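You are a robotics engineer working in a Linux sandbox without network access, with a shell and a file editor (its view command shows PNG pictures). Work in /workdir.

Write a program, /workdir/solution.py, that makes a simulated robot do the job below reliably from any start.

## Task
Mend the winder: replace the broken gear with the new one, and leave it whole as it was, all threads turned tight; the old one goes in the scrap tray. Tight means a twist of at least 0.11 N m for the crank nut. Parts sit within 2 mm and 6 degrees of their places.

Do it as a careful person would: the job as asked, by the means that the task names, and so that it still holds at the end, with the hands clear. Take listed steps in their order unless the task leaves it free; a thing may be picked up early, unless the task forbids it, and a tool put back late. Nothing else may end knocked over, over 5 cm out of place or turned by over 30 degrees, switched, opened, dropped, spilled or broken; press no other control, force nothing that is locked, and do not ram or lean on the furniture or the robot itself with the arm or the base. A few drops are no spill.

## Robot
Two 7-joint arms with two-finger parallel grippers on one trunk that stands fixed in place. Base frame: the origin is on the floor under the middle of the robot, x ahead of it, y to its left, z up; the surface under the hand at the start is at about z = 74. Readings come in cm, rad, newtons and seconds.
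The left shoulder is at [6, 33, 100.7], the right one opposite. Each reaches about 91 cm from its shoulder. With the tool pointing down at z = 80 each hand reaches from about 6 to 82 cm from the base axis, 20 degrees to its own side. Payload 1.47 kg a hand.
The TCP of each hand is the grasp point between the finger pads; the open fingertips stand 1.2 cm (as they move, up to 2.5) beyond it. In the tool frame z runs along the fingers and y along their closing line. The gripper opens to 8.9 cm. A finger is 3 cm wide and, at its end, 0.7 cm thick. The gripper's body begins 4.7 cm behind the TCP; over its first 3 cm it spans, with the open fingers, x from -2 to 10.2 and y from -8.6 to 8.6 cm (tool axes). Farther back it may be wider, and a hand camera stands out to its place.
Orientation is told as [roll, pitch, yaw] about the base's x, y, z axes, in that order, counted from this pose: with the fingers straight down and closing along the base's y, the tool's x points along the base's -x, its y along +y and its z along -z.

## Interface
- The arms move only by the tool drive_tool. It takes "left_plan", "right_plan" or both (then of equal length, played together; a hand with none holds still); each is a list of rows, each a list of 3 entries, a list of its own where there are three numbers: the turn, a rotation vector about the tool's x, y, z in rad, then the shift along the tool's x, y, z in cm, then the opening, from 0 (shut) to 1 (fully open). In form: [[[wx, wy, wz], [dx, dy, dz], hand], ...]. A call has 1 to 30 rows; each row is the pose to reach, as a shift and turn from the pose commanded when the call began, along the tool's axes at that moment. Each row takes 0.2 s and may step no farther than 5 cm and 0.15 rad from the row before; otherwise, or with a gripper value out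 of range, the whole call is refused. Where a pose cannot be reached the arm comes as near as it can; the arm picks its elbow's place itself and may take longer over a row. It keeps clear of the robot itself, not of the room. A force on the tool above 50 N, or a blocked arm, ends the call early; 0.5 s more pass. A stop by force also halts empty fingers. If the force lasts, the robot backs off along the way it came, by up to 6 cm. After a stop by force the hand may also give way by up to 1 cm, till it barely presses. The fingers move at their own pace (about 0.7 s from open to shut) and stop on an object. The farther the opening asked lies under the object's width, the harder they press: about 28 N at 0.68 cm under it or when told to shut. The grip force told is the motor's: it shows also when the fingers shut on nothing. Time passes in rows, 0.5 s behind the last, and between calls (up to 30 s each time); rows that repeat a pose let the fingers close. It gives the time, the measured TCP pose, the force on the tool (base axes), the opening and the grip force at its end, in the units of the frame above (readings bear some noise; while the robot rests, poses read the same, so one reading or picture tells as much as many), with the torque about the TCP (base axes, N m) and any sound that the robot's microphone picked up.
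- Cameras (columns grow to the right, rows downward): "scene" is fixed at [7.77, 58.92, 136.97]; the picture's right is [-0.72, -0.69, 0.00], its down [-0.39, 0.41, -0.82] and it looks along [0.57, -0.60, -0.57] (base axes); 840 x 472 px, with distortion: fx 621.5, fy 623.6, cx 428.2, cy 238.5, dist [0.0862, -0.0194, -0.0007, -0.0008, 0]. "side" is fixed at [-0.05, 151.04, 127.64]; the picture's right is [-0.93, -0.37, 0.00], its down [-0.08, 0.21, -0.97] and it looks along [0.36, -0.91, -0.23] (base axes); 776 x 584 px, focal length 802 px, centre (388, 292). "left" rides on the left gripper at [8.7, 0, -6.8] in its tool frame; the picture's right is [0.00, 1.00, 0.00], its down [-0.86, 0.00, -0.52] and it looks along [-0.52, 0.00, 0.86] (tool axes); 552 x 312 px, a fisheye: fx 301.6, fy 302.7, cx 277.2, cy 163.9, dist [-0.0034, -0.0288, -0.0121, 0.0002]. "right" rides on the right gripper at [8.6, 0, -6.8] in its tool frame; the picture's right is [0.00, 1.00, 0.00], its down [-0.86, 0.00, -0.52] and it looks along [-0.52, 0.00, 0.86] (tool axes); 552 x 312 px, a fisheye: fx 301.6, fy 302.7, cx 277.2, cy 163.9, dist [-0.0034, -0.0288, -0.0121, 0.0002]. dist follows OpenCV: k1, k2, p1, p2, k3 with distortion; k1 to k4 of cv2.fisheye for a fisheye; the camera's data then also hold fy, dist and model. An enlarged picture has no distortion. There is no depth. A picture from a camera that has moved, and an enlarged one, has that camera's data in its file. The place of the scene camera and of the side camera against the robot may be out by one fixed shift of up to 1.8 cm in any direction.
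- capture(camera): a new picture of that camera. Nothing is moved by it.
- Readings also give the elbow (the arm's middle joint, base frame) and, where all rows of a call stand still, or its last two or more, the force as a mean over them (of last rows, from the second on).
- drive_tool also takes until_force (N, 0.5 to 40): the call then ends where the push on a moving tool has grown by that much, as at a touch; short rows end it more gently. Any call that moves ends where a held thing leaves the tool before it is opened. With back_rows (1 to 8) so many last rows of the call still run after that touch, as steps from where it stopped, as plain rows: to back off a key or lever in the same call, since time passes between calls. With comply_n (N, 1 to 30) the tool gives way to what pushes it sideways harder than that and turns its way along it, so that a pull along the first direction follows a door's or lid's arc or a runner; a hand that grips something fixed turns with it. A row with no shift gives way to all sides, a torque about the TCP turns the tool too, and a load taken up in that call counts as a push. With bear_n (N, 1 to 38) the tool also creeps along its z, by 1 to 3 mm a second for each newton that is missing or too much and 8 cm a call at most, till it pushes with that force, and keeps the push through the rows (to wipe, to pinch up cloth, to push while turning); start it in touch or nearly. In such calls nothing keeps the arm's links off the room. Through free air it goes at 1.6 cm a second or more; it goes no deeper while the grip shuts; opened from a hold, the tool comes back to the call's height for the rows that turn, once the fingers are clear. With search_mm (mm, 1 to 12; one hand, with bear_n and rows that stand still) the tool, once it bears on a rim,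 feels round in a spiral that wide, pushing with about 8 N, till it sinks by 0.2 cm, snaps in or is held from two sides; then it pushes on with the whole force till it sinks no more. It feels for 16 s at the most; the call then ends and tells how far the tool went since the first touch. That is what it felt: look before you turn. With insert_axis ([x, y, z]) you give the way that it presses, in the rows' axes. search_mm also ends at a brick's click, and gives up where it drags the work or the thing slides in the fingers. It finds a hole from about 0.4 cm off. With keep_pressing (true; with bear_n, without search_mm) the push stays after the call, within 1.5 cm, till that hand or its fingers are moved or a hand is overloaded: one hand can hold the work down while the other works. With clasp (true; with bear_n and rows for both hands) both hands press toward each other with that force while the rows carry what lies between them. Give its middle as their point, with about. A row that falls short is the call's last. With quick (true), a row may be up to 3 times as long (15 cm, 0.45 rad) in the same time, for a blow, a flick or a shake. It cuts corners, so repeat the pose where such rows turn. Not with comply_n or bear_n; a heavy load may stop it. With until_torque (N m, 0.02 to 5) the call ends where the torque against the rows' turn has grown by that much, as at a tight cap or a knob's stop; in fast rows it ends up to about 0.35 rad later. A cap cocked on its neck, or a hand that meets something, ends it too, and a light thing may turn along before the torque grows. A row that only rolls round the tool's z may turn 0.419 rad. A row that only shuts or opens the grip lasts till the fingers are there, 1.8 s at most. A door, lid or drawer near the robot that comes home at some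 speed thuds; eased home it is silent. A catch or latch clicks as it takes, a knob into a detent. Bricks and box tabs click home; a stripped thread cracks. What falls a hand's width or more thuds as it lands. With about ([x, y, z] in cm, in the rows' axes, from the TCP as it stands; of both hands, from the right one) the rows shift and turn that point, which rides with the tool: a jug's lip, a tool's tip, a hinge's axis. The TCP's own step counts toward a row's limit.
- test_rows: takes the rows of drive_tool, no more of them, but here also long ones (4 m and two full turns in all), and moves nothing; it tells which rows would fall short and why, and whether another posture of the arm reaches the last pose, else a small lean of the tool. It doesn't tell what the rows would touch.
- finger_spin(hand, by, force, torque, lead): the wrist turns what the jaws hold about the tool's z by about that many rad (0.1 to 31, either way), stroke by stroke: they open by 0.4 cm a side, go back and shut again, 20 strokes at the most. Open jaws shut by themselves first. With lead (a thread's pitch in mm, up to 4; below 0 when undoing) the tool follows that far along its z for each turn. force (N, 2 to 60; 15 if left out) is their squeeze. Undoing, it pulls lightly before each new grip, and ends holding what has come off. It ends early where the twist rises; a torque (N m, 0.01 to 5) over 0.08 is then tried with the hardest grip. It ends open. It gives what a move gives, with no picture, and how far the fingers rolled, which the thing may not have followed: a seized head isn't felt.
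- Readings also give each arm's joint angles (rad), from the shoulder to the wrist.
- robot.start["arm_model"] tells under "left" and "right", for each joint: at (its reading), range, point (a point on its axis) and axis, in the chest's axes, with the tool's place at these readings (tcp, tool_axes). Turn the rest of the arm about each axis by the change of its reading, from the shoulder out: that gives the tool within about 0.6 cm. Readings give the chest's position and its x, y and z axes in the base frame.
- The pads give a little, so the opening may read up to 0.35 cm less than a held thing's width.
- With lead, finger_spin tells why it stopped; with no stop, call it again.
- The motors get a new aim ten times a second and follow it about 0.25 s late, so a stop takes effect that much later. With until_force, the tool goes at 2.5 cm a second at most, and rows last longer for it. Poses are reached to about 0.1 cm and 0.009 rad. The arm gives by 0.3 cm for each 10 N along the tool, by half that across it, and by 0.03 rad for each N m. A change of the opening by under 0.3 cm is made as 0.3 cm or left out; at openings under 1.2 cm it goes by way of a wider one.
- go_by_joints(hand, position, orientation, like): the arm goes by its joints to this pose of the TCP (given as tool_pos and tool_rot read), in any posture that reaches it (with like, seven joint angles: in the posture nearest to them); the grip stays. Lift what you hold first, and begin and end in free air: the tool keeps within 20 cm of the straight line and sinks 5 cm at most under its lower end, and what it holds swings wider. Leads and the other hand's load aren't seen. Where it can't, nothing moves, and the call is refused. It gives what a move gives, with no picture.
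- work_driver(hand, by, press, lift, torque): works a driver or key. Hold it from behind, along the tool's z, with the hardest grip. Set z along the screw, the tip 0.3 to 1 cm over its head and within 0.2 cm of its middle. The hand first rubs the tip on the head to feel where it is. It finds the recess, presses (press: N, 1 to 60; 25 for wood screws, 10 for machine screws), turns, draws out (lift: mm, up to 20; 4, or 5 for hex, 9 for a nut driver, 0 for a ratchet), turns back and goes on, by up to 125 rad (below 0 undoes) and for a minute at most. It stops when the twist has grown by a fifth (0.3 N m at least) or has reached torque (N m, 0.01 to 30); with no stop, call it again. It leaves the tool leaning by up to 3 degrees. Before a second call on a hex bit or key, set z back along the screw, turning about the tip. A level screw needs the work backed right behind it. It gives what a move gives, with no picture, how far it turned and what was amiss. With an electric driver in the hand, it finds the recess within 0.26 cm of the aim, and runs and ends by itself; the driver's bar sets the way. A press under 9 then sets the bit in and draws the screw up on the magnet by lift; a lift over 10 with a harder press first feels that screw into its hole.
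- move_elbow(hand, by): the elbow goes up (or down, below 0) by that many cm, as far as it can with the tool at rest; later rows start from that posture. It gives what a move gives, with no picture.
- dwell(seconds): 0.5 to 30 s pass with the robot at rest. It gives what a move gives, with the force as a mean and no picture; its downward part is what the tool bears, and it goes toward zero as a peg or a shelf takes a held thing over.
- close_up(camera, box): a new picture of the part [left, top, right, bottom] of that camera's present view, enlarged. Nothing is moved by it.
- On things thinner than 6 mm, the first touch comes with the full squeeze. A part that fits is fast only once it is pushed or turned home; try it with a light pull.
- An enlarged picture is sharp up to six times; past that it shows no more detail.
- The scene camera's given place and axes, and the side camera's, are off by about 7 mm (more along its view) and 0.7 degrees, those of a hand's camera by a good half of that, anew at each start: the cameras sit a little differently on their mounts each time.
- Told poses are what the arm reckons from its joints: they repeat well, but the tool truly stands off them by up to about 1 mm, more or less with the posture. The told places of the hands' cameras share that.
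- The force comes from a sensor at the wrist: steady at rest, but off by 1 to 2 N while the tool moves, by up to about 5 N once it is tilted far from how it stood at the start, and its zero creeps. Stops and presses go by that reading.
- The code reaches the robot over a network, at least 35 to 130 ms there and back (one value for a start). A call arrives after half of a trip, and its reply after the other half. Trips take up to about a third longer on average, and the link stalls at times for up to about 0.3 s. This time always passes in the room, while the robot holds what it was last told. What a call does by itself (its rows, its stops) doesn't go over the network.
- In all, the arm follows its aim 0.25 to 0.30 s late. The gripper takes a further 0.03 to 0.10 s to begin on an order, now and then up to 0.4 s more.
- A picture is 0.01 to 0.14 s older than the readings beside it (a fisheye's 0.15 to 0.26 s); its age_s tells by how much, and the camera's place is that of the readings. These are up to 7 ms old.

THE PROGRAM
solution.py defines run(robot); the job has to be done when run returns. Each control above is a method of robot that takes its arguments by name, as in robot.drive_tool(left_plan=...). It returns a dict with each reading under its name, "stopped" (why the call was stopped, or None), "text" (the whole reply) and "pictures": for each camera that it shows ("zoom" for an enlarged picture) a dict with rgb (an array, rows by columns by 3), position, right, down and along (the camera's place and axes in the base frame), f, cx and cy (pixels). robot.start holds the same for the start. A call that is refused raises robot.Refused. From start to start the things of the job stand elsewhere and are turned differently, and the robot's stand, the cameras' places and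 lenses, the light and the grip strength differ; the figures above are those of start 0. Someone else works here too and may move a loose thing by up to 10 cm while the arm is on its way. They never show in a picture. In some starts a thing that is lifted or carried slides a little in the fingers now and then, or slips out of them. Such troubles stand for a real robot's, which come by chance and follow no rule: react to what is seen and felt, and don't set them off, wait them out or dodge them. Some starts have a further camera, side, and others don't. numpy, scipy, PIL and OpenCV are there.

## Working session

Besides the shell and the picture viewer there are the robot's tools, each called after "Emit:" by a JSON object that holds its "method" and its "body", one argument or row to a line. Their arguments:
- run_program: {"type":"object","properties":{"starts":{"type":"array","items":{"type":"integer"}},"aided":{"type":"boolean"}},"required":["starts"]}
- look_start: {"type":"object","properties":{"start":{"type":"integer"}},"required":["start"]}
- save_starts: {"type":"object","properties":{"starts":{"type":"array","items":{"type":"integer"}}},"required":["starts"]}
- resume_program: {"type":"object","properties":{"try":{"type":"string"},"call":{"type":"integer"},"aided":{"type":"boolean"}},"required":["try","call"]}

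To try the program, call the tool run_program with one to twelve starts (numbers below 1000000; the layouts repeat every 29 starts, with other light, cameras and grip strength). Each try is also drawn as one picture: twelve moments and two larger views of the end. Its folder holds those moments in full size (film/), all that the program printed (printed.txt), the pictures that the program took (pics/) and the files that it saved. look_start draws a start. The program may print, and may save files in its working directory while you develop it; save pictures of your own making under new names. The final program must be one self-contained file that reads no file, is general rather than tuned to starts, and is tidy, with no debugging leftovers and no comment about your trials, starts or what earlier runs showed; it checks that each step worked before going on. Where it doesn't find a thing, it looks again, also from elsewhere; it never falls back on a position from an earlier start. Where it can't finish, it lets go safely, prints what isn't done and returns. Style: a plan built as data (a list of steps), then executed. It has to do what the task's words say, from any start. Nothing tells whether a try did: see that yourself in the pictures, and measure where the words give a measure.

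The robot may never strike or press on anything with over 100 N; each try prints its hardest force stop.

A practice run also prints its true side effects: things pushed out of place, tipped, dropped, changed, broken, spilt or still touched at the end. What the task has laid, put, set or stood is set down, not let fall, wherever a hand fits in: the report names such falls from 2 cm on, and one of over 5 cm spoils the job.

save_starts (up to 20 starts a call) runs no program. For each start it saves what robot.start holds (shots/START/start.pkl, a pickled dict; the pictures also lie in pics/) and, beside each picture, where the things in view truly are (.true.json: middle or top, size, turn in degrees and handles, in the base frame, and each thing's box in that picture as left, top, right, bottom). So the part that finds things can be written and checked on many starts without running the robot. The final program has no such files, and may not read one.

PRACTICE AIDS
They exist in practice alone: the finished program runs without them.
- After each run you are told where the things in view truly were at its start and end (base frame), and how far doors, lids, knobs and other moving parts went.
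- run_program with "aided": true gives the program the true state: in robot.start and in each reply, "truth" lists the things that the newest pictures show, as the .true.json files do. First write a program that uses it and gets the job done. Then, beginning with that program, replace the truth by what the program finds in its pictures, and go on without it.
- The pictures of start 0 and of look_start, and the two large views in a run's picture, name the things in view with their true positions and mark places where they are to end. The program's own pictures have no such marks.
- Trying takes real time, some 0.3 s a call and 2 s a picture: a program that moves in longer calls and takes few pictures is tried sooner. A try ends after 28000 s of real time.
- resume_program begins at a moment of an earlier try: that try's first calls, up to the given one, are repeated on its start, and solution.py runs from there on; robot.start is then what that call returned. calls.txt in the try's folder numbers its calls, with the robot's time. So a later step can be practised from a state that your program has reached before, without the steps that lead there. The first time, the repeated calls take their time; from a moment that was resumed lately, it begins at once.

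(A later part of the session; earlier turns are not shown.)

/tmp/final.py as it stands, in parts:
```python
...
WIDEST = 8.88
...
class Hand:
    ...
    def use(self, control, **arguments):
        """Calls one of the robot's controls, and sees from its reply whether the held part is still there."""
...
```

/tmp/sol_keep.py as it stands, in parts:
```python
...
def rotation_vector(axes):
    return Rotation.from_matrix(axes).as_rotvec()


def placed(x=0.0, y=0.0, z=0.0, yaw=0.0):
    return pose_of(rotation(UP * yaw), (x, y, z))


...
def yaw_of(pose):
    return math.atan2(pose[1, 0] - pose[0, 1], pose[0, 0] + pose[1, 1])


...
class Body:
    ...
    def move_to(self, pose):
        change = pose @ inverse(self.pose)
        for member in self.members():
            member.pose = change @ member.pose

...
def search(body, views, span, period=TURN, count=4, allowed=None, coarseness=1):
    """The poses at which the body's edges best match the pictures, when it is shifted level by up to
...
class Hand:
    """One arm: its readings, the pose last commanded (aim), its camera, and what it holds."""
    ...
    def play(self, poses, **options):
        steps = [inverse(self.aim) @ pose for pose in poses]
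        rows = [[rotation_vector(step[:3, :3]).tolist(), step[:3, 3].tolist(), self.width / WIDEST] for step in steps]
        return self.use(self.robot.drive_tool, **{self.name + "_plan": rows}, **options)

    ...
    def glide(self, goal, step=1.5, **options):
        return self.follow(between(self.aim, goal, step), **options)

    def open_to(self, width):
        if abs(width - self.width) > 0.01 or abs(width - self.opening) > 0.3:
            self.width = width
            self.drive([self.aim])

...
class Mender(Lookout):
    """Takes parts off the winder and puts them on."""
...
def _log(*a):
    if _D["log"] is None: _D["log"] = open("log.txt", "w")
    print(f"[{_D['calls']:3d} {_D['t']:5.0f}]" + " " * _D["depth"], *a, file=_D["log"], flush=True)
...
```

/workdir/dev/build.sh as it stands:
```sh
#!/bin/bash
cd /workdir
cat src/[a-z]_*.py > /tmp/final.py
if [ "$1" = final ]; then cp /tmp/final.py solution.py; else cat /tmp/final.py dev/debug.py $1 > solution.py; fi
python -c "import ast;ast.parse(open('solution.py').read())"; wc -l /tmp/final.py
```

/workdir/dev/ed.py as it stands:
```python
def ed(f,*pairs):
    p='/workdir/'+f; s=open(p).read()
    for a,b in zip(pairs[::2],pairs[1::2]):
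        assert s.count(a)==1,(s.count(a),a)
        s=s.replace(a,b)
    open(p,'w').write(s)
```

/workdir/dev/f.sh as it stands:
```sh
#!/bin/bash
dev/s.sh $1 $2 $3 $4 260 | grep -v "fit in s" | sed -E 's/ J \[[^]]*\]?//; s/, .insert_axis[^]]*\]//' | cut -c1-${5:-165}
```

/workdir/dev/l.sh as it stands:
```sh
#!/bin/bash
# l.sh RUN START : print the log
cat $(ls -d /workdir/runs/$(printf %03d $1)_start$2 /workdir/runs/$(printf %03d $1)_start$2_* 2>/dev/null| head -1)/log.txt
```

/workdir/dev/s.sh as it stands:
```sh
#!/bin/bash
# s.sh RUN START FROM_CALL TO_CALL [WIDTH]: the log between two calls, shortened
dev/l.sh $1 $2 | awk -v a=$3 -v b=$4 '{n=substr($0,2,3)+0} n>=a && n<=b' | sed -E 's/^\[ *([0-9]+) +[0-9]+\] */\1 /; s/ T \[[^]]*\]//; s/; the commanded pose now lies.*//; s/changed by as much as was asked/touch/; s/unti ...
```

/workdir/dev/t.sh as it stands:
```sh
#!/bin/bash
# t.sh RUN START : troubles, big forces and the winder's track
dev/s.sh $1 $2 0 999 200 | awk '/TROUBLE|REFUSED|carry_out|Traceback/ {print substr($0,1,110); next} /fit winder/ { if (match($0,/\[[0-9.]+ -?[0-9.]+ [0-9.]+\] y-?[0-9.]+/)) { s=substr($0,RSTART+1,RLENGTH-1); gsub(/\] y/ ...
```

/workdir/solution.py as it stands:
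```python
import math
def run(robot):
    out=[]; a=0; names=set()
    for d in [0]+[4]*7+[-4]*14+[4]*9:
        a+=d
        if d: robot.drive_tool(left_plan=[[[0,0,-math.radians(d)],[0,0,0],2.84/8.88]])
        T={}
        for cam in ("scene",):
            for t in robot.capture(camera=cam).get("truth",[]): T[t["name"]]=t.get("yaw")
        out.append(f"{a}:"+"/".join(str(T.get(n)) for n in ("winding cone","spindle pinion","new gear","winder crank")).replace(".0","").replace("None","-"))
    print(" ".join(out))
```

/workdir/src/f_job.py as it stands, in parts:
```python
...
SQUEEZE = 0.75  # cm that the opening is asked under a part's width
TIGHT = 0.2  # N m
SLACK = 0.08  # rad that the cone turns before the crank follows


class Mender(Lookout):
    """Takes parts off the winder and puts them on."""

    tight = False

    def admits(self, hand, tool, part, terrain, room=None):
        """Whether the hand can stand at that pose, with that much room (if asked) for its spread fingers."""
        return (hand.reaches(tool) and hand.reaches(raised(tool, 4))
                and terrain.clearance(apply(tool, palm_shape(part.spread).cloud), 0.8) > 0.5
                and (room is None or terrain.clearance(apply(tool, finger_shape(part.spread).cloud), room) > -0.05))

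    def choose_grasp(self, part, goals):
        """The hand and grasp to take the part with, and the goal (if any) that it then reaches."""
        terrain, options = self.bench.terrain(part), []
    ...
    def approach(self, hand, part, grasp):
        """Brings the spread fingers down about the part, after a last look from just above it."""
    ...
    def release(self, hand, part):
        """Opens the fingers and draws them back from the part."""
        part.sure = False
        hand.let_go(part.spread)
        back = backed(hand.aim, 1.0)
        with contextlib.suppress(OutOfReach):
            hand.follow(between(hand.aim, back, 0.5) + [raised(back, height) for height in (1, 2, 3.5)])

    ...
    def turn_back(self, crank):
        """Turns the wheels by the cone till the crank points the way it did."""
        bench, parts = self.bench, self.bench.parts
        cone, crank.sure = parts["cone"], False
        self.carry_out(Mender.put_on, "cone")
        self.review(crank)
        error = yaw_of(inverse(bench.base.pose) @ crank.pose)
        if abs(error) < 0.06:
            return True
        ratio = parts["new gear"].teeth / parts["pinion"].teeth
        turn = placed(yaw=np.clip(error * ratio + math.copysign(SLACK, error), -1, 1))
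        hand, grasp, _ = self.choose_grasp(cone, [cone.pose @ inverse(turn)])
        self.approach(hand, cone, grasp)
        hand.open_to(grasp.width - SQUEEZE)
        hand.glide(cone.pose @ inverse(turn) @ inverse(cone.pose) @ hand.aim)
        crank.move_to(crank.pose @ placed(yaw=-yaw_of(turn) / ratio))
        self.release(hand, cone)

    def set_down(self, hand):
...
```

```bash
cd /workdir; python - <<'E'
exec(open('dev/ed.py').read())
ed('src/f_job.py',
'''SLACK = 0.08  # rad that the cone turns before the crank follows
''','''PLAY = 0.23  # rad that the cone turns either way from the middle of its play before the crank follows
''',
'''    tight = False

''','''    tight = centred = False

''',
'''        """Turns the wheels by the cone till the crank points the way it did."""
''','''        """Turns the wheels by the cone till the crank points the way it did, and eases the cone back in its play."""
''',
'''        turn = placed(yaw=np.clip(error * ratio + math.copysign(SLACK, error), -1, 1))
        hand, grasp, _ = self.choose_grasp(cone, [cone.pose @ inverse(turn)])
        self.approach(hand, cone, grasp)
        hand.open_to(grasp.width - SQUEEZE)
        hand.glide(cone.pose @ inverse(turn) @ inverse(cone.pose) @ hand.aim)
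        crank.move_to(crank.pose @ placed(yaw=-yaw_of(turn) / ratio))
        self.release(hand, cone)
''','''        turn, play = np.clip(-error * ratio, -0.8, 0.8), math.copysign(PLAY, -error)
        farthest = turn + (play if self.centred else play / 3)
        hand, grasp, _ = self.choose_grasp(cone, [cone.pose @ placed(yaw=farthest)])
        self.approach(hand, cone, grasp)
        hand.open_to(grasp.width - SQUEEZE)
        for step in (farthest, -play):
            hand.glide(cone.pose @ placed(yaw=step) @ inverse(cone.pose) @ hand.aim)
        self.centred = True
        crank.move_to(crank.pose @ placed(yaw=turn / ratio))
        self.release(hand, cone)
''')
E
dev/build.sh; awk 'length>120' src/*.py; dev/t.sh 41 146 | grep -A1 TROUBLE; dev/t.sh 41 136 | grep -B1 -A1 TROUBLE; for s in 146 135 136 126; do dev/l.sh 41 $s | grep "until_force': 5}" | grep -c "touch\|changed by"; done
```

```text
1828 /tmp/final.py
141 TROUBLE the new gear slipped out of the right hand
170 carry_out  guard
214 carry_out  cone
222 TROUBLE the cone slipped out of the left hand
292 carry_out  crank
0
0
1
0
```

```bash
cd /workdir; dev/f.sh 41 136 219 234 200; dev/f.sh 41 146 136 146 200; dev/f.sh 41 135 155 163 200
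```

```text
219 . l 10 {'uf': 5} -> [62.02, 28.28, 82.72] [0.0, -0.002, 1.656] F [0.4, -1.0, 0.4] o 5.95  
220 . l 1  -> [62.01, 28.27, 82.74] [0.0, -0.001, 1.651] F [0.6, -1.2, 0.3] o 3.6  
220 lift left cone
221 . l 3 {'uf': 9} -> [61.98, 28.24, 83.71] [0.0, 0.0, 1.651] F [0.8, -0.9, -0.5] o 3.44  
221 insert left
221 line_up left
221 carry left 
222 . l 9  -> [62.05, 28.24, 92.0] [-0.007, 0.0, 1.651] F [0.4, -1.2, 0.6] o 2.85 row 4: the held thing left the tool; the commanded pose is now the measured one 
222 TROUBLE the cone slipped out of the left hand
222 recover cone
223 . l 1  -> [62.03, 28.26, 91.98] [-0.005, -0.002, 1.651] F [0.5, -0.8, 0.1] o 6.04  
224 . l 6  -> [62.0, 28.21, 97.98] [-0.005, 0.0, 1.651] F [0.5, -0.9, -0.1] o 6.04  
224 review cone
224 locate cone
224 hunt cone
225 . l 5  -> [62.57, 22.37, 93.26] [-0.005, -0.002, 1.651] F [0.7, -1.2, 0.2] o 6.04  
226 . l 1  -> [62.57, 22.38, 93.25] [-0.005, 0.0, 1.651] F [0.6, -1.0, 0.4] o 8.87  
227 sight cone v[49] [62.09 28.24 76.01] 5s 0.44 [58.43 16.16 83.44] y95.3 t99.4 next 0.36/t74 0.32/t102 0.30/t79 0.29/t100 0.
227 examine cone
228 . l 7  -> [63.27, 12.27, 97.42] [0.002, 0.003, 1.651] F [0.5, -1.0, 0.1] o 8.87  
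230 . l 13  -> [66.97, 15.52, 97.32] [0.0, 0.0, 2.96] F [0.6, -1.1, 0.5] o 8.87  
231 sight cone v[50, 51] [63.01 16.32 83.15] 10s 0.29 [58.72 9.17 81.49] y94.6 t96.4 next 0.22/t53 0.23/t100
232 . l 6  -> [67.85, 27.14, 93.28] [0.0, 0.0, 2.96] F [0.7, -1.1, 0.1] o 8.87  
233 sight cone v[52] [62.09 28.24 76.01] 6s 0.72 [57.54 27.25 78.91] y-75.1 t113.6 next 0.39/t48 0.36/t48 0.31/t44 0.30/t64 0.30
233 examine cone
234 . l 6  -> [57.51, 26.01, 91.95] [0.0, 0.0, 2.96] F [0.8, -0.8, 0.3] o 8.87  
136 fit new gear v[32] (False,) score 0.86 n535 free [71.00 -14.25 74.78] y44.1 t10.4 0.2s
137 . r 1  -> [71.71, -15.49, 82.86] [0.175, -0.043, 0.771] F [0.6, 0.3, 0.1] o 3.2  
138 . r 10 {'uf': 5} -> [71.38, -14.96, 79.44] [0.175, -0.043, 0.771] F [0.4, -0.1, 0.3] o 3.2  
139 . r 1  -> [71.39, -14.96, 79.45] [0.175, -0.043, 0.771] F [0.0, 0.1, 0.5] o 1.4  
139 lift right new gear
140 . r 3 {'uf': 9} -> [71.37, -14.99, 80.45] [0.175, -0.043, 0.771] F [0.5, 0.1, -1.1] o 1.4  
140 park right
140 lay right 
140 carry right 
141 . r 16  -> [61.0, -8.84, 82.31] [0.117, -0.03, 1.286] F [0.4, 0.4, -0.4] o 0.6 row 7: the held thing left the tool; the commanded pose is now the measured one 
141 TROUBLE the new gear slipped out of the right hand
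141 recover new gear
142 . r 1  -> [60.99, -8.84, 82.28] [0.117, -0.028, 1.285] F [0.1, 0.1, -0.5] o 3.16  
143 . r 6  -> [60.97, -8.81, 88.33] [0.117, -0.028, 1.285] F [-0.1, 0.1, -0.5] o 3.2  
143 review new gear
143 locate new gear
143 hunt new gear
144 . r 6  -> [58.94, -14.05, 93.26] [0.004, 0.0, 1.288] F [0.3, -0.1, -0.3] o 3.2  
145 . r 1  -> [58.93, -14.06, 93.26] [0.004, 0.0, 1.288] F [0.3, 0.0, -0.2] o 8.88  
146 sight new gear v[33] [60.57 -8.58 76.01] 4s 0.63 [65.96 -11.66 75.02] y2.2 t0.4 next 0.24/t26 0.22/t24 0.20/t52 0.19/t37 0.12
146 examine new gear
155 . l 1  -> [68.54, 29.65, 81.55] [0.002, 0.005, 3.073] F [-0.5, 0.3, 0.1] o 2.75  
156 . l 11 {'uf': 5} -> [68.47, 29.58, 77.97] [0.002, 0.004, 3.073] F [-0.2, 0.2, -0.3] o 2.75  
157 . l 1  -> [68.47, 29.58, 77.97] [0.002, 0.005, 3.073] F [-0.5, 0.3, -0.3] o 1.0  
157 lift left guard
158 . l 3 {'uf': 9} -> [68.45, 29.61, 78.89] [0.002, 0.004, 3.073] F [-0.5, 0.2, -1.1] o 1.0  
158 insert left
158 line_up left
158 carry left 
159 . l 21  -> [66.03, 23.94, 81.37] [-0.003, -0.002, 2.349] F [-0.2, -0.3, 0.2] o 0.16 row 8: the held thing left the tool; the commanded pose is now the measured one 
159 TROUBLE the guard slipped out of the left hand
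159 recover guard
160 . l 1  -> [66.0, 23.94, 81.35] [-0.002, -0.002, 2.351] F [-0.2, 0.2, -0.2] o 2.75  
161 . l 6  -> [66.02, 23.94, 87.36] [-0.002, -0.002, 2.351] F [-0.3, 0.1, -0.4] o 2.75  
161 review guard
161 locate guard
161 hunt guard
162 . l 6  -> [70.91, 20.52, 93.25] [-0.002, -0.003, 2.351] F [-0.3, 0.2, -0.3] o 2.75  
163 . l 1  -> [70.91, 20.53, 93.25] [-0.002, -0.003, 2.351] F [-0.3, 0.3, -0.2] o 8.88  
```

```bash
cd /workdir; ls -d runs/*_start* | wc -l; for d in runs/0[2-4]*_start*; do [ -f $d/log.txt ] || continue; if ! grep -q "FORCED" $d/log.txt; then s=$(grep -o "TROUBLE the [a-z ]* slipped" $d/log.txt | sed 's/TROUBLE the //; s/ slipped//' | tr '\n' ','); [ -n "$s" ] && echo -n "$(basename $d | sed s/_start/./):$s "; fi; done; echo; for r in 33 39 40 41; do ls -d runs/0${r}_* | wc -l; done
```

```text
149
020.2:broken gear, 022.4:guard, 023.0:new gear, 032.68:guard, 033.117:new gear, 033.121:nut, 033.122:cone, 039.126:guard, 039.128:guard,nut, 040.136:broken gear, 040.137:crank, 040.146:nut,cone, 040.147:guard, 041.135:guard, 041.136:cone, 041.146:new gear, 
12
12
12
4
```

```bash
cd /workdir; cat > dev/slides.py <<'E'
import re,glob,sys
for d in sorted(glob.glob('runs/0[2-9]*_start*/log.txt')):
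    L=open(d).read()
    if 'FORCED' in L: continue
    held=None; prev=None; out=[]
    for l in L.split('\n'):
        m=re.search(r'\] +lift (left|right) (.*)',l)
        if m and held is None: held=m.group(2).strip(); w=prev; out.append([held,[w]])
        if re.search(r'\] +(release|recover) ',l) or 'finge' in l: held=None
        m=re.search(r' o ([0-9.]+) J',l)
        if m:
            prev=float(m.group(1))
            if held and abs(prev-out[-1][1][-1])>0.07: out[-1][1].append(prev)
    s=[f"{n}{w}" for n,w in out if n=='cone' and len(w)>1]
    if s: print(d[5:-8].replace('_start','.'),*s)
E
python dev/slides.py
```

```text
022.6 cone[3.6, 3.53]
032.111 cone[3.55, 3.41, 3.29]
033.116 cone[3.56, 3.48]
033.122 cone[3.56, 2.87]
039.130 cone[3.56, 3.36] cone[3.6, 3.52]
040.136 cone[3.6, 3.53]
040.146 cone[3.6, 3.16] cone[3.16, 2.76, 6.04, 8.84, 6.04, 3.8] cone[3.8, 5.96, 3.56, 3.48]
041.126 cone[3.6, 3.47]
041.136 cone[3.6, 3.44, 2.85]
```

```bash
cd /workdir; cat > dev/drop.py <<'E'

import random as _random
_RNG = _random.Random(); _DROP = dict(p=0.22, armed=False, left=2)
_drive, _lift = Hand.drive, Mender.lift
def _lift2(self, hand, part):
    _lift(self, hand, part); _DROP["armed"] = _RNG.random() < _DROP["p"] and _DROP["left"] > 0 and (_DROP.get("only") is None or part.name in _DROP["only"])
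def _drive2(self, poses, **options):
    if self.held and _DROP["armed"] and len(poses) > 2 and not options:
        _DROP["armed"] = False; _DROP["left"] -= 1
        k = _RNG.choice([0, len(poses) - 1] + 2 * list(range(len(poses)))); poses = poses[:k + 2][:30]
        steps = [inverse(self.aim) @ pose for pose in poses]
        rows = [[rotation_vector(s[:3, :3]).tolist(), s[:3, 3].tolist(), (self.width if i < k else self.held_width + 1.2) / WIDEST] for i, s in enumerate(steps)]
        self.width = self.held_width + 1.2; self.held_width = 99
        _log("FORCED DROP", self.held.name, k); print("forced", self.held.name, end="; ")
        self.use(self.robot.drive_tool, **{self.name + "_plan": rows})
    return _drive(self, poses, **options)
Hand.drive, Mender.lift = _drive2, _lift2
E
dev/build.sh dev/drop.py
```

```text
1828 /tmp/final.py
```

Emit:
{"method": "run_program", "body": {
  "starts": [148,149,150,151,152,153,154,155,156,157,158,159],
  "aided": true
}}

```text
start 148: the program ran to its end; ended at 860 s after 239 calls; force stops 0; side effects: none; picture: runs/043_start148/film.png
truly, at the start (base frame, cm): winder base middle [58.0, 12.2, 80.1], turned -68.0 degrees; new gear middle [63.3, -22.7, 76.4], turned -25.0 degrees; idler gear middle [57.6, 13.2, 77.2], turned -68.0 degrees; gear guard middle [58.5, 11.1, 78.8], turned -68.0 degrees; winder crank middle [60.6, 5.9, 80.7], turned -68.0 degrees; winding cone middle [56.3, 16.5, 83.3], turned -68.0 degrees; crank nut middle [59.9, 7.6, 80.9], turned -68.0 degrees; broken gear middle [59.9, 7.6, 78.3], turned -68.0 degrees; scrap tray top [51.2, -14.0, 75.2], turned -4.0 degrees; scrap tray middle [51.2, -14.0, 75.8], turned -94.0 degrees; winder parts board middle [58.1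, 6.7, 74.4], turned -94.0 degrees; lavender soap middle [57.0, 60.0, 75.0], turned -95.0 degrees
truly, at the end (base frame, cm): winder base middle [58.0, 12.2, 80.1], turned -68.0 degrees; new gear middle [59.9, 7.7, 78.3], turned -71.0 degrees; idler gear middle [57.6, 13.3, 77.2], turned -65.0 degrees; gear guard middle [58.5, 11.2, 78.8], turned -68.0 degrees; winder crank middle [60.5, 6.0, 80.7], turned -71.0 degrees; winding cone middle [56.3, 16.6, 83.3], turned -67.0 degrees; crank nut middle [59.9, 7.6, 80.9], turned -61.0 degrees; broken gear middle [51.3, -14.0, 76.8], turned -67.0 degrees; scrap tray top [51.2, -14.0, 75.2], turned -4.0 degrees; lavender soap middle [57.0, 60.0, 75.0], turned -95.0 degrees; cedar ring middle [58.0, 68.0, 74.8], turned 90.0 degrees; folded jumper middle [40.4, 75.5, 78.3], turned -89.0 degrees; folded jumper middle [41.0, 76.3, 75.8], turned -91.0 degrees; scrap tray middle [51.2, -14.0, 75.8], turned -94.0 degrees; woollens tray middle [38.5, 78.5, 75.1], turned -90.0 degrees
calls 239 pictures 52 t 860 real 1627

start 149: the program ran to its end; ended at 1326 s after 412 calls; force stops 0; side effects: none; picture: runs/043_start149/film.png
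truly, at the start (base frame, cm): winder base middle [61.8, 10.5, 80.1], turned -75.0 degrees; new gear middle [70.9, -32.3, 76.4], turned -132.0 degrees; gear guard middle [62.1, 9.4, 78.8], turned -75.0 degrees; winder crank middle [63.5, 4.0, 80.7], turned -75.0 degrees; winding cone middle [60.6, 15.0, 83.3], turned -75.0 degrees; crank nut middle [63.1, 5.7, 80.9], turned -75.0 degrees; broken gear middle [63.1, 5.7, 78.3], turned -75.0 degrees; scrap tray top [65.9, -14.8, 75.2], turned -50.0 degrees; scrap tray middle [65.9, -14.8, 75.8], turned -140.0 degrees; winder parts board middle [63.4, -3.6, 74.4], turned -90.0 degrees
truly, at the end (base frame, cm): winder base middle [61.8, 10.5, 80.1], turned -75.0 degrees; new gear middle [63.1, 5.7, 78.3], turned -165.0 degrees; gear guard middle [62.1, 9.4, 78.8], turned -75.0 degrees; winder crank middle [63.5, 3.9, 80.7], turned -75.0 degrees; winding cone middle [60.7, 15.0, 83.3], turned -166.0 degrees; crank nut middle [63.1, 5.7, 80.9], turned -104.0 degrees; broken gear middle [65.6, -14.8, 76.8], turned -76.0 degrees; scrap tray top [65.9, -14.8, 75.2], turned -50.0 degrees; folded jumper middle [45.4, 65.5, 78.3], turned -89.0 degrees; lavender soap middle [62.0, 50.0, 75.0], turned -95.0 degrees; folded jumper middle [46.0, 66.3, 75.8], turned -91.0 degrees; cedar ring middle [63.0, 58.0, 74.8], turned 90.0 degrees; woollens tray middle [43.5, 68.5, 75.1], turned -90.0 degrees; scrap tray middle [65.9, -14.8, 75.8], turned -140.0 degrees
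forced nut; the nut slipped out of the left hand; looking again
forced guard; the guard slipped out of the left hand; looking again
the new gear is not where it was; looking again
the cone slipped out of the left hand; looking again
calls 412 pictures 103 t 1326 real 2387

start 150: the program ran to its end; ended at 563 s after 171 calls; force stops 0; side effects: none; picture: runs/043_start150/film.png
truly, at the start (base frame, cm): winder base middle [55.3, 6.0, 80.1], turned -102.0 degrees; new gear middle [65.8, -27.8, 76.4], turned -23.0 degrees; gear guard middle [55.0, 4.9, 78.8], turned -102.0 degrees; winder crank middle [53.9, -0.6, 80.7], turned -102.0 degrees; winding cone middle [56.2, 10.6, 83.3], turned -102.0 degrees; crank nut middle [54.3, 1.2, 80.9], turned -102.0 degrees; broken gear middle [54.3, 1.2, 78.3], turned -102.0 degrees; scrap tray top [52.0, -25.5, 75.2], turned -104.0 degrees; scrap tray middle [52.0, -25.5, 75.8], turned 166.0 degrees; winder parts board middle [58.0, -0.4, 74.4], turned -94.0 degrees
truly, at the end (base frame, cm): winder base middle [55.3, 6.0, 80.1], turned -102.0 degrees; new gear middle [65.8, -27.8, 76.4], turned -23.0 degrees; spindle pinion middle [56.2, 10.6, 78.3], turned -102.0 degrees; gear guard middle [55.0, 4.9, 78.8], turned -102.0 degrees; winder crank middle [53.9, -0.6, 80.7], turned -102.0 degrees; winding cone middle [20.4, -3.9, 75.9], turned -53.0 degrees; crank nut middle [54.3, 1.2, 80.9], turned -102.0 degrees; broken gear middle [54.3, 1.2, 78.3], turned -102.0 degrees; scrap tray top [52.0, -25.5, 75.2], turned -104.0 degrees; lavender soap middle [57.0, 55.0, 75.0], turned -95.0 degrees; scrap tray middle [52.0, -25.5, 75.8], turned 166.0 degrees; folded jumper middle [40.4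, 70.5, 78.3], turned -89.0 degrees; cedar ring middle [58.0, 63.0, 74.8], turned 90.0 degrees; folded jumper middle [41.0, 71.3, 75.8], turned -91.0 degrees; woollens tray middle [38.5, 73.5, 75.1], turned -90.0 degrees
forced cone; the cone slipped out of the left hand; looking again
Stopped: the cone is nowhere to be seen. Not done: take the cone off, unscrew the crank nut, take the crank off, take the guard off, lay the broken gear in the scrap tray, see how the small wheels stand, put the new gear on, put the guard on, put the crank on, screw the crank nut tight, put the cone on, see that the crank points as it did.
calls 171 pictures 68 t 563 real 1009

start 151: the program ran to its end; ended at 924 s after 261 calls; force stops 0; side effects: none; picture: runs/043_start151/film.png
truly, at the start (base frame, cm): winder base middle [58.6, 10.3, 80.1], turned -102.0 degrees; new gear middle [67.0, -15.4, 76.4], turned -51.0 degrees; gear guard middle [58.4, 9.2, 78.8], turned -102.0 degrees; winder crank middle [57.2, 3.7, 80.7], turned -102.0 degrees; winding cone middle [59.6, 14.9, 83.3], turned -102.0 degrees; crank nut middle [57.6, 5.5, 80.9], turned -102.0 degrees; broken gear middle [57.6, 5.5, 78.3], turned -102.0 degrees; scrap tray top [51.3, -11.7, 75.2], turned -4.0 degrees; scrap tray middle [51.3, -11.7, 75.8], turned -94.0 degrees; winder parts board middle [58.1, 9.1, 74.4], turned -94.0 degrees
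truly, at the end (base frame, cm): winder base middle [58.6, 10.3, 80.1], turned -102.0 degrees; new gear middle [57.6, 5.6, 78.3], turned -12.0 degrees; gear guard middle [58.4, 9.2, 78.8], turned -102.0 degrees; winder crank middle [57.2, 3.8, 80.7], turned -102.0 degrees; winding cone middle [59.6, 14.9, 83.3], turned -103.0 degrees; crank nut middle [57.5, 5.5, 80.9], turned 100.0 degrees; broken gear middle [51.3, -11.7, 76.8], turned -102.0 degrees; scrap tray top [51.3, -11.7, 75.2], turned -4.0 degrees; lavender soap middle [57.0, 65.0, 75.0], turned -95.0 degrees; cedar ring middle [58.0, 73.0, 74.8], turned 90.0 degrees; folded jumper middle [40.4, 80.5, 78.3], turned -89.0 degrees; scrap tray middle [51.3, -11.7, 75.8], turned -94.0 degrees; folded jumper middle [41.0, 81.3, 75.8], turned -91.0 degrees
forced new gear; the new gear slipped out of the right hand; looking again
calls 261 pictures 59 t 924 real 1706

start 152: the program ran to its end; ended at 910 s after 260 calls; force stops 0; side effects: none; picture: runs/043_start152/film.png
truly, at the start (base frame, cm): winder base middle [62.1, 5.8, 80.1], turned -100.0 degrees; new gear middle [69.8, -21.7, 76.4], turned 96.0 degrees; gear guard middle [61.9, 4.7, 78.8], turned -100.0 degrees; winder crank middle [61.0, -0.9, 80.7], turned -100.0 degrees; winding cone middle [62.8, 10.4, 83.3], turned -100.0 degrees; crank nut middle [61.3, 0.9, 80.9], turned -100.0 degrees; broken gear middle [61.3, 0.9, 78.3], turned -100.0 degrees; scrap tray top [50.7, -18.0, 75.2], turned -64.0 degrees; winder parts board middle [59.1, 0.3, 74.4], turned -93.0 degrees; scrap tray middle [50.7, -18.0, 75.8], turned -154.0 degrees
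truly, at the end (base frame, cm): winder base middle [62.0, 5.8, 80.1], turned -100.0 degrees; new gear middle [61.2, 0.9, 78.3], turned 80.0 degrees; gear guard middle [61.8, 4.6, 78.8], turned -100.0 degrees; winder crank middle [60.9, -0.8, 80.7], turned -100.0 degrees; winding cone middle [62.8, 10.4, 83.3], turned -100.0 degrees; crank nut middle [61.2, 0.9, 80.9], turned -92.0 degrees; broken gear middle [50.7, -18.0, 76.8], turned -100.0 degrees; scrap tray top [50.7, -18.0, 75.2], turned -64.0 degrees; lavender soap middle [57.0, 55.0, 75.0], turned -95.0 degrees; cedar ring middle [58.0, 63.0, 74.8], turned 90.0 degrees; folded jumper middle [40.4, 70.5, 78.3], turned -89.0 degrees; folded jumper middle [41.0, 71.3, 75.8], turned -91.0 degrees; scrap tray middle [50.7, -18.0, 75.8], turned -154.0 degrees; woollens tray middle [38.5, 73.5, 75.1], turned -90.0 degrees
forced nut; the nut slipped out of the left hand; looking again
calls 260 pictures 58 t 910 real 1722

start 153: the program ran to its end; ended at 981 s after 276 calls; force stops 0; side effects: none; picture: runs/043_start153/film.png
truly, at the start (base frame, cm): winder base middle [55.4, 22.8, 80.1], turned -108.0 degrees; new gear middle [70.1, -9.5, 76.4], turned 33.0 degrees; gear guard middle [55.0, 21.8, 78.8], turned -108.0 degrees; winder crank middle [53.3, 16.5, 80.7], turned -108.0 degrees; winding cone middle [56.9, 27.3, 83.3], turned -108.0 degrees; crank nut middle [53.8, 18.2, 80.9], turned -108.0 degrees; broken gear middle [53.8, 18.2, 78.3], turned -108.0 degrees; scrap tray top [54.1, 4.1, 75.2], turned -87.0 degrees; scrap tray middle [54.1, 4.1, 75.8], turned -177.0 degrees; winder parts board middle [57.7, 17.7, 74.4], turned -85.0 degrees
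truly, at the end (base frame, cm): winder base middle [55.3, 22.8, 80.1], turned -109.0 degrees; new gear middle [53.7, 18.1, 78.3], turned 71.0 degrees; gear guard middle [54.9, 21.7, 78.8], turned -109.0 degrees; winder crank middle [53.1, 16.4, 80.7], turned -109.0 degrees; winding cone middle [56.8, 27.2, 83.3], turned -109.0 degrees; crank nut middle [53.7, 18.1, 80.9], turned -103.0 degrees; broken gear middle [54.2, 4.1, 76.8], turned -108.0 degrees; scrap tray top [54.1, 4.1, 75.2], turned -87.0 degrees; winder parts board middle [57.7, 17.7, 74.4], turned -85.0 degrees; lavender soap middle [57.0, 75.0, 75.0], turned -95.0 degrees
forced guard; the guard slipped out of the left hand; looking again
forced guard; the guard slipped out of the left hand; looking again
calls 276 pictures 63 t 981 real 1908

start 154: the program ran to its end; ended at 1127 s after 298 calls; force stops 0; side effects: none; picture: runs/043_start154/film.png
truly, at the start (base frame, cm): winder base middle [56.7, 11.2, 80.1], turned -66.0 degrees; new gear middle [64.2, -15.6, 76.4], turned -19.0 degrees; spindle pinion middle [54.8, 15.5, 78.3], turned -66.0 degrees; gear guard middle [57.1, 10.2, 78.8], turned -66.0 degrees; winder crank middle [59.4, 5.0, 80.7], turned -66.0 degrees; winding cone middle [54.8, 15.5, 83.3], turned -66.0 degrees; crank nut middle [58.7, 6.7, 80.9], turned -66.0 degrees; broken gear middle [58.7, 6.7, 78.3], turned -66.0 degrees; scrap tray top [50.7, -15.2, 75.2], turned -6.0 degrees; scrap tray middle [50.7, -15.2, 75.8], turned -96.0 degrees; winder parts board middle [58.1, 5.3, 74.4], turned -96.0 degrees
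truly, at the end (base frame, cm): winder base middle [56.6, 11.2, 80.1], turned -67.0 degrees; new gear middle [58.6, 6.7, 78.3], turned 22.0 degrees; spindle pinion middle [54.8, 15.5, 78.3], turned -67.0 degrees; gear guard middle [57.1, 10.2, 78.8], turned -67.0 degrees; winder crank middle [59.3, 5.1, 80.7], turned -68.0 degrees; winding cone middle [54.8, 15.5, 83.3], turned -67.0 degrees; crank nut middle [58.6, 6.7, 80.9], turned -105.0 degrees; broken gear middle [50.7, -15.2, 76.8], turned -65.0 degrees; scrap tray top [50.7, -15.2, 75.2], turned -6.0 degrees; lavender soap middle [57.0, 60.0, 75.0], turned -95.0 degrees; cedar ring middle [58.0, 68.0, 74.8], turned 90.0 degrees; folded jumper middle [40.4, 75.5, 78.3], turned -89.0 degrees; scrap tray middle [50.7, -15.2, 75.8], turned -96.0 degrees; folded jumper middle [41.0, 76.3, 75.8], turned -91.0 degrees; woollens tray middle [38.5, 78.5, 75.1], turned -90.0 degrees
forced crank; the crank slipped out of the left hand; looking again
forced crank; the crank slipped out of the left hand; looking again
calls 298 pictures 67 t 1127 real 2188

start 155: the program ran to its end; ended at 1420 s after 507 calls; force stops 0; side effects: none; picture: runs/043_start155/film.png
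truly, at the start (base frame, cm): winder base middle [62.4, 21.6, 80.1], turned -102.0 degrees; new gear middle [72.0, -24.9, 76.2], turned 159.0 degrees; gear guard middle [62.1, 20.5, 78.8], turned -102.0 degrees; winder crank middle [60.9, 15.0, 80.7], turned -102.0 degrees; winding cone middle [63.3, 26.2, 83.3], turned -102.0 degrees; crank nut middle [61.3, 16.8, 80.9], turned -102.0 degrees; broken gear middle [61.3, 16.8, 78.3], turned -102.0 degrees; scrap tray top [60.4, -3.8, 75.2], turned 88.0 degrees; scrap tray middle [60.4, -3.8, 75.8], turned -2.0 degrees; winder parts board middle [63.0, 9.7, 74.4], turned -89.0 degrees
truly, at the end (base frame, cm): winder base middle [62.3, 21.6, 80.1], turned -102.0 degrees; new gear middle [61.3, 16.8, 78.3], turned 168.0 degrees; gear guard middle [62.1, 20.5, 78.8], turned -102.0 degrees; winder crank middle [61.0, 15.0, 80.7], turned -102.0 degrees; winding cone middle [69.6, 36.4, 79.5], turned -102.0 degrees; crank nut middle [48.0, -3.7, 75.0], turned 49.0 degrees; broken gear middle [60.3, -3.6, 76.8], turned -102.0 degrees; scrap tray top [60.4, -3.8, 75.2], turned 88.0 degrees; lavender soap middle [62.0, 65.0, 75.0], turned -95.0 degrees; folded jumper middle [45.4, 80.5, 78.3], turned -89.0 degrees; cedar ring middle [63.0, 73.0, 74.8], turned 90.0 degrees; folded jumper middle [46.0, 81.3, 75.8], turned -91.0 degrees; woollens tray middle [43.5, 83.5, 75.1], turned -90.0 degrees
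forced nut; the nut slipped out of the left hand; looking again
the nut slipped out of the left hand; looking again
the fingers met something above the nut; looking again
the fingers met something above the nut; looking again
the fingers met something above the nut; looking again
forced new gear; the new gear slipped out of the right hand; looking again
the nut slipped out of the left hand; looking again
the fingers met something above the nut; looking again
the fingers met something above the nut; looking again
the fingers met something above the nut; looking again
the fingers met something above the nut; looking again
the fingers met something above the nut; looking again
the fingers met something above the nut; looking again
the fingers met something above the nut; looking again
the fingers met something above the nut; looking again
the fingers met something above the nut; looking again
the fingers met something above the nut; looking again
Stopped: no attempt with the nut worked. Not done: screw the crank nut tight, put the cone on, see that the crank points as it did.
calls 507 pictures 126 t 1420 real 2267

start 156: the program ran to its end; ended at 1079 s after 299 calls; force stops 0; side effects: none; picture: runs/043_start156/film.png
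truly, at the start (base frame, cm): winder base middle [58.4, 21.8, 80.1], turned -70.0 degrees; new gear middle [65.3, -18.9, 76.4], turned 59.0 degrees; spindle pinion middle [56.8, 26.2, 78.3], turned -70.0 degrees; gear guard middle [58.8, 20.7, 78.8], turned -70.0 degrees; winder crank middle [60.7, 15.4, 80.7], turned -70.0 degrees; winding cone middle [56.8, 26.2, 83.3], turned -70.0 degrees; crank nut middle [60.1, 17.1, 80.9], turned -70.0 degrees; broken gear middle [60.1, 17.1, 78.3], turned -70.0 degrees; scrap tray top [51.9, 0.9, 75.2], turned 162.0 degrees; scrap tray middle [51.9, 0.9, 75.8], turned 72.0 degrees; winder parts board middle [58.5, 12.4, 74.4], turned -86.0 degrees
truly, at the end (base frame, cm): winder base middle [58.3, 21.6, 80.1], turned -70.0 degrees; new gear middle [60.0, 17.1, 78.3], turned 108.0 degrees; spindle pinion middle [56.6, 26.0, 78.3], turned -70.0 degrees; gear guard middle [58.6, 20.6, 78.8], turned -70.0 degrees; winder crank middle [60.6, 15.3, 80.7], turned -72.0 degrees; winding cone middle [56.6, 26.0, 83.3], turned -70.0 degrees; crank nut middle [60.0, 17.0, 80.9], turned -166.0 degrees; broken gear middle [52.2, 0.7, 76.8], turned -70.0 degrees; scrap tray top [51.9, 0.9, 75.2], turned 162.0 degrees; lavender soap middle [57.0, 65.0, 75.0], turned -95.0 degrees; cedar ring middle [58.0, 73.0, 74.8], turned 90.0 degrees; folded jumper middle [40.4, 80.5, 78.3], turned -89.0 degrees; folded jumper middle [41.0, 81.3, 75.8], turned -91.0 degrees; winder parts board middle [58.5, 12.4, 74.4], turned -86.0 degrees
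forced guard; the guard slipped out of the left hand; looking again
forced crank; the crank slipped out of the left hand; looking again
calls 299 pictures 65 t 1079 real 2112

start 157: the program ran to its end; ended at 1179 s after 324 calls; force stops 0; side effects: none; picture: runs/043_start157/film.png
truly, at the start (base frame, cm): winder base middle [60.6, 9.2, 80.1], turned -119.0 degrees; new gear middle [66.0, -27.5, 76.4], turned -26.0 degrees; gear guard middle [60.0, 8.2, 78.8], turned -119.0 degrees; winder crank middle [57.3, 3.3, 80.7], turned -119.0 degrees; winding cone middle [62.8, 13.3, 83.3], turned -119.0 degrees; crank nut middle [58.2, 4.9, 80.9], turned -119.0 degrees; broken gear middle [58.2, 4.9, 78.3], turned -119.0 degrees; scrap tray top [51.3, -11.2, 75.2], turned 171.0 degrees; winder parts board middle [57.8, 1.3, 74.4], turned -96.0 degrees; scrap tray middle [51.3, -11.2, 75.8], turned 81.0 degrees; lavender soap middle [57.0, 55.0, 75.0], turned -95.0 degrees
truly, at the end (base frame, cm): winder base middle [60.5, 9.2, 80.1], turned -119.0 degrees; new gear middle [58.1, 4.9, 78.3], turned -31.0 degrees; gear guard middle [59.9, 8.2, 78.8], turned -119.0 degrees; winder crank middle [57.2, 3.4, 80.7], turned -121.0 degrees; winding cone middle [62.8, 13.3, 83.3], turned -157.0 degrees; crank nut middle [58.1, 4.9, 80.9], turned -22.0 degrees; broken gear middle [51.3, -11.2, 76.8], turned -97.0 degrees; scrap tray top [51.3, -11.2, 75.2], turned 171.0 degrees; lavender soap middle [57.0, 55.0, 75.0], turned -95.0 degrees; cedar ring middle [58.0, 63.0, 74.8], turned 90.0 degrees; folded jumper middle [40.4, 70.5, 78.3], turned -89.0 degrees; folded jumper middle [41.0, 71.3, 75.8], turned -91.0 degrees; woollens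 tray middle [38.5, 73.5, 75.1], turned -90.0 degrees; scrap tray middle [51.3, -11.2, 75.8], turned 81.0 degrees
forced crank; the crank slipped out of the left hand; looking again
the fingers did not close on the broken gear; looking again
forced crank; the crank slipped out of the left hand; looking again
calls 324 pictures 75 t 1179 real 2336

start 158: the program ran to its end; ended at 1008 s after 305 calls; force stops 0; side effects: none; picture: runs/043_start158/film.png
truly, at the start (base frame, cm): winder base middle [67.2, 5.9, 80.1], turned -113.0 degrees; new gear middle [79.5, -29.4, 76.4], turned -99.0 degrees; gear guard middle [66.8, 4.9, 78.8], turned -113.0 degrees; winder crank middle [64.6, -0.3, 80.7], turned -113.0 degrees; winding cone middle [69.0, 10.2, 83.3], turned -113.0 degrees; crank nut middle [65.3, 1.4, 80.9], turned -113.0 degrees; broken gear middle [65.3, 1.4, 78.3], turned -113.0 degrees; scrap tray top [66.2, -16.0, 75.2], turned 155.0 degrees; scrap tray middle [66.2, -16.0, 75.8], turned 65.0 degrees
truly, at the end (base frame, cm): winder base middle [67.1, 5.9, 80.1], turned -113.0 degrees; new gear middle [65.2, 1.4, 78.3], turned -111.0 degrees; gear guard middle [66.7, 4.8, 78.8], turned -113.0 degrees; winder crank middle [64.5, -0.3, 80.7], turned -111.0 degrees; winding cone middle [69.0, 10.2, 83.3], turned -113.0 degrees; crank nut middle [65.2, 1.4, 80.9], turned -105.0 degrees; broken gear middle [66.1, -16.2, 76.8], turned -118.0 degrees; scrap tray top [66.1, -16.2, 75.2], turned 156.0 degrees; folded jumper middle [50.4, 70.5, 78.3], turned -89.0 degrees; lavender soap middle [67.0, 55.0, 75.0], turned -95.0 degrees; folded jumper middle [51.0, 71.3, 75.8], turned -91.0 degrees; woollens tray middle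 [48.5, 73.5, 75.1], turned -90.0 degrees; cedar ring middle [68.0, 63.0, 74.8], turned 90.0 degrees; scrap tray middle [66.1, -16.2, 75.8], turned 66.0 degrees
forced broken gear; the broken gear slipped out of the right hand; looking again
forced new gear; the new gear slipped out of the right hand; looking again
calls 305 pictures 67 t 1008 real 1785

start 159: the program ran to its end; ended at 1073 s after 292 calls; force stops 0; side effects: none; picture: runs/043_start159/film.png
truly, at the start (base frame, cm): winder base middle [62.6, 22.6, 80.1], turned -91.0 degrees; new gear middle [68.2, -4.4, 76.4], turned 9.0 degrees; gear guard middle [62.5, 21.4, 78.8], turned -91.0 degrees; winder crank middle [62.4, 15.8, 80.7], turned -91.0 degrees; winding cone middle [62.7, 27.2, 83.3], turned -91.0 degrees; crank nut middle [62.4, 17.6, 80.9], turned -91.0 degrees; broken gear middle [62.4, 17.6, 78.3], turned -91.0 degrees; scrap tray top [49.2, 0.9, 75.2], turned -74.0 degrees; scrap tray middle [49.2, 0.9, 75.8], turned -164.0 degrees; winder parts board middle [58.4, 13.0, 74.4], turned -93.0 degrees; lavender soap middle [57.0, 70.0, 75.0], turned -95.0 degrees; winder leaflet middle [86.0, 17.7, 87.3], turned -88.0 degrees; cedar ring middle [58.0, 78.0, 74.8], turned 90.0 degrees
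truly, at the end (base frame, cm): winder base middle [62.6, 22.5, 80.1], turned -92.0 degrees; new gear middle [62.5, 17.6, 78.3], turned -5.0 degrees; gear guard middle [62.5, 21.4, 78.8], turned -92.0 degrees; winder crank middle [62.3, 15.8, 80.7], turned -95.0 degrees; winding cone middle [62.7, 27.2, 83.3], turned 158.0 degrees; crank nut middle [62.4, 17.6, 80.9], turned 112.0 degrees; broken gear middle [49.1, 1.0, 76.8], turned -91.0 degrees; scrap tray top [49.2, 0.9, 75.2], turned -74.0 degrees; lavender soap middle [57.0, 70.0, 75.0], turned -95.0 degrees; winder parts board middle [58.4, 13.0, 74.4], turned -93.0 degrees; cedar ring middle [58.0, 78.0, 74.8], turned 90.0 degrees
forced cone; the cone slipped out of the left hand; looking again
forced crank; the crank slipped out of the left hand; looking again
calls 292 pictures 68 t 1073 real 2056
```

```bash
cd /workdir; dev/t.sh 43 155 | grep -v "fit winder" | head -50
```

```text
36 carry_out  cone
56 carry_out  nut
71 TROUBLE the nut slipped out of the left hand
111 TROUBLE the nut slipped out of the left hand
126 TROUBLE the fingers met something above the nut
139 TROUBLE the fingers met something above the nut
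152 TROUBLE the fingers met something above the nut
206 carry_out  crank
223 carry_out  guard
242 carry_out  broken gear
259 carry_out  winder
261 carry_out  new gear
272 TROUBLE the new gear slipped out of the right hand
300 carry_out  guard
321 carry_out  crank
344 carry_out  nut
351 TROUBLE the nut slipped out of the left hand
366 TROUBLE the fingers met something above the nut
379 TROUBLE the fingers met something above the nut
392 TROUBLE the fingers met something above the nut
405 TROUBLE the fingers met something above the nut
418 TROUBLE the fingers met something above the nut
431 TROUBLE the fingers met something above the nut
466 TROUBLE the fingers met something above the nut
479 TROUBLE the fingers met something above the nut
492 TROUBLE the fingers met something above the nut
505 TROUBLE the fingers met something above the nut
```

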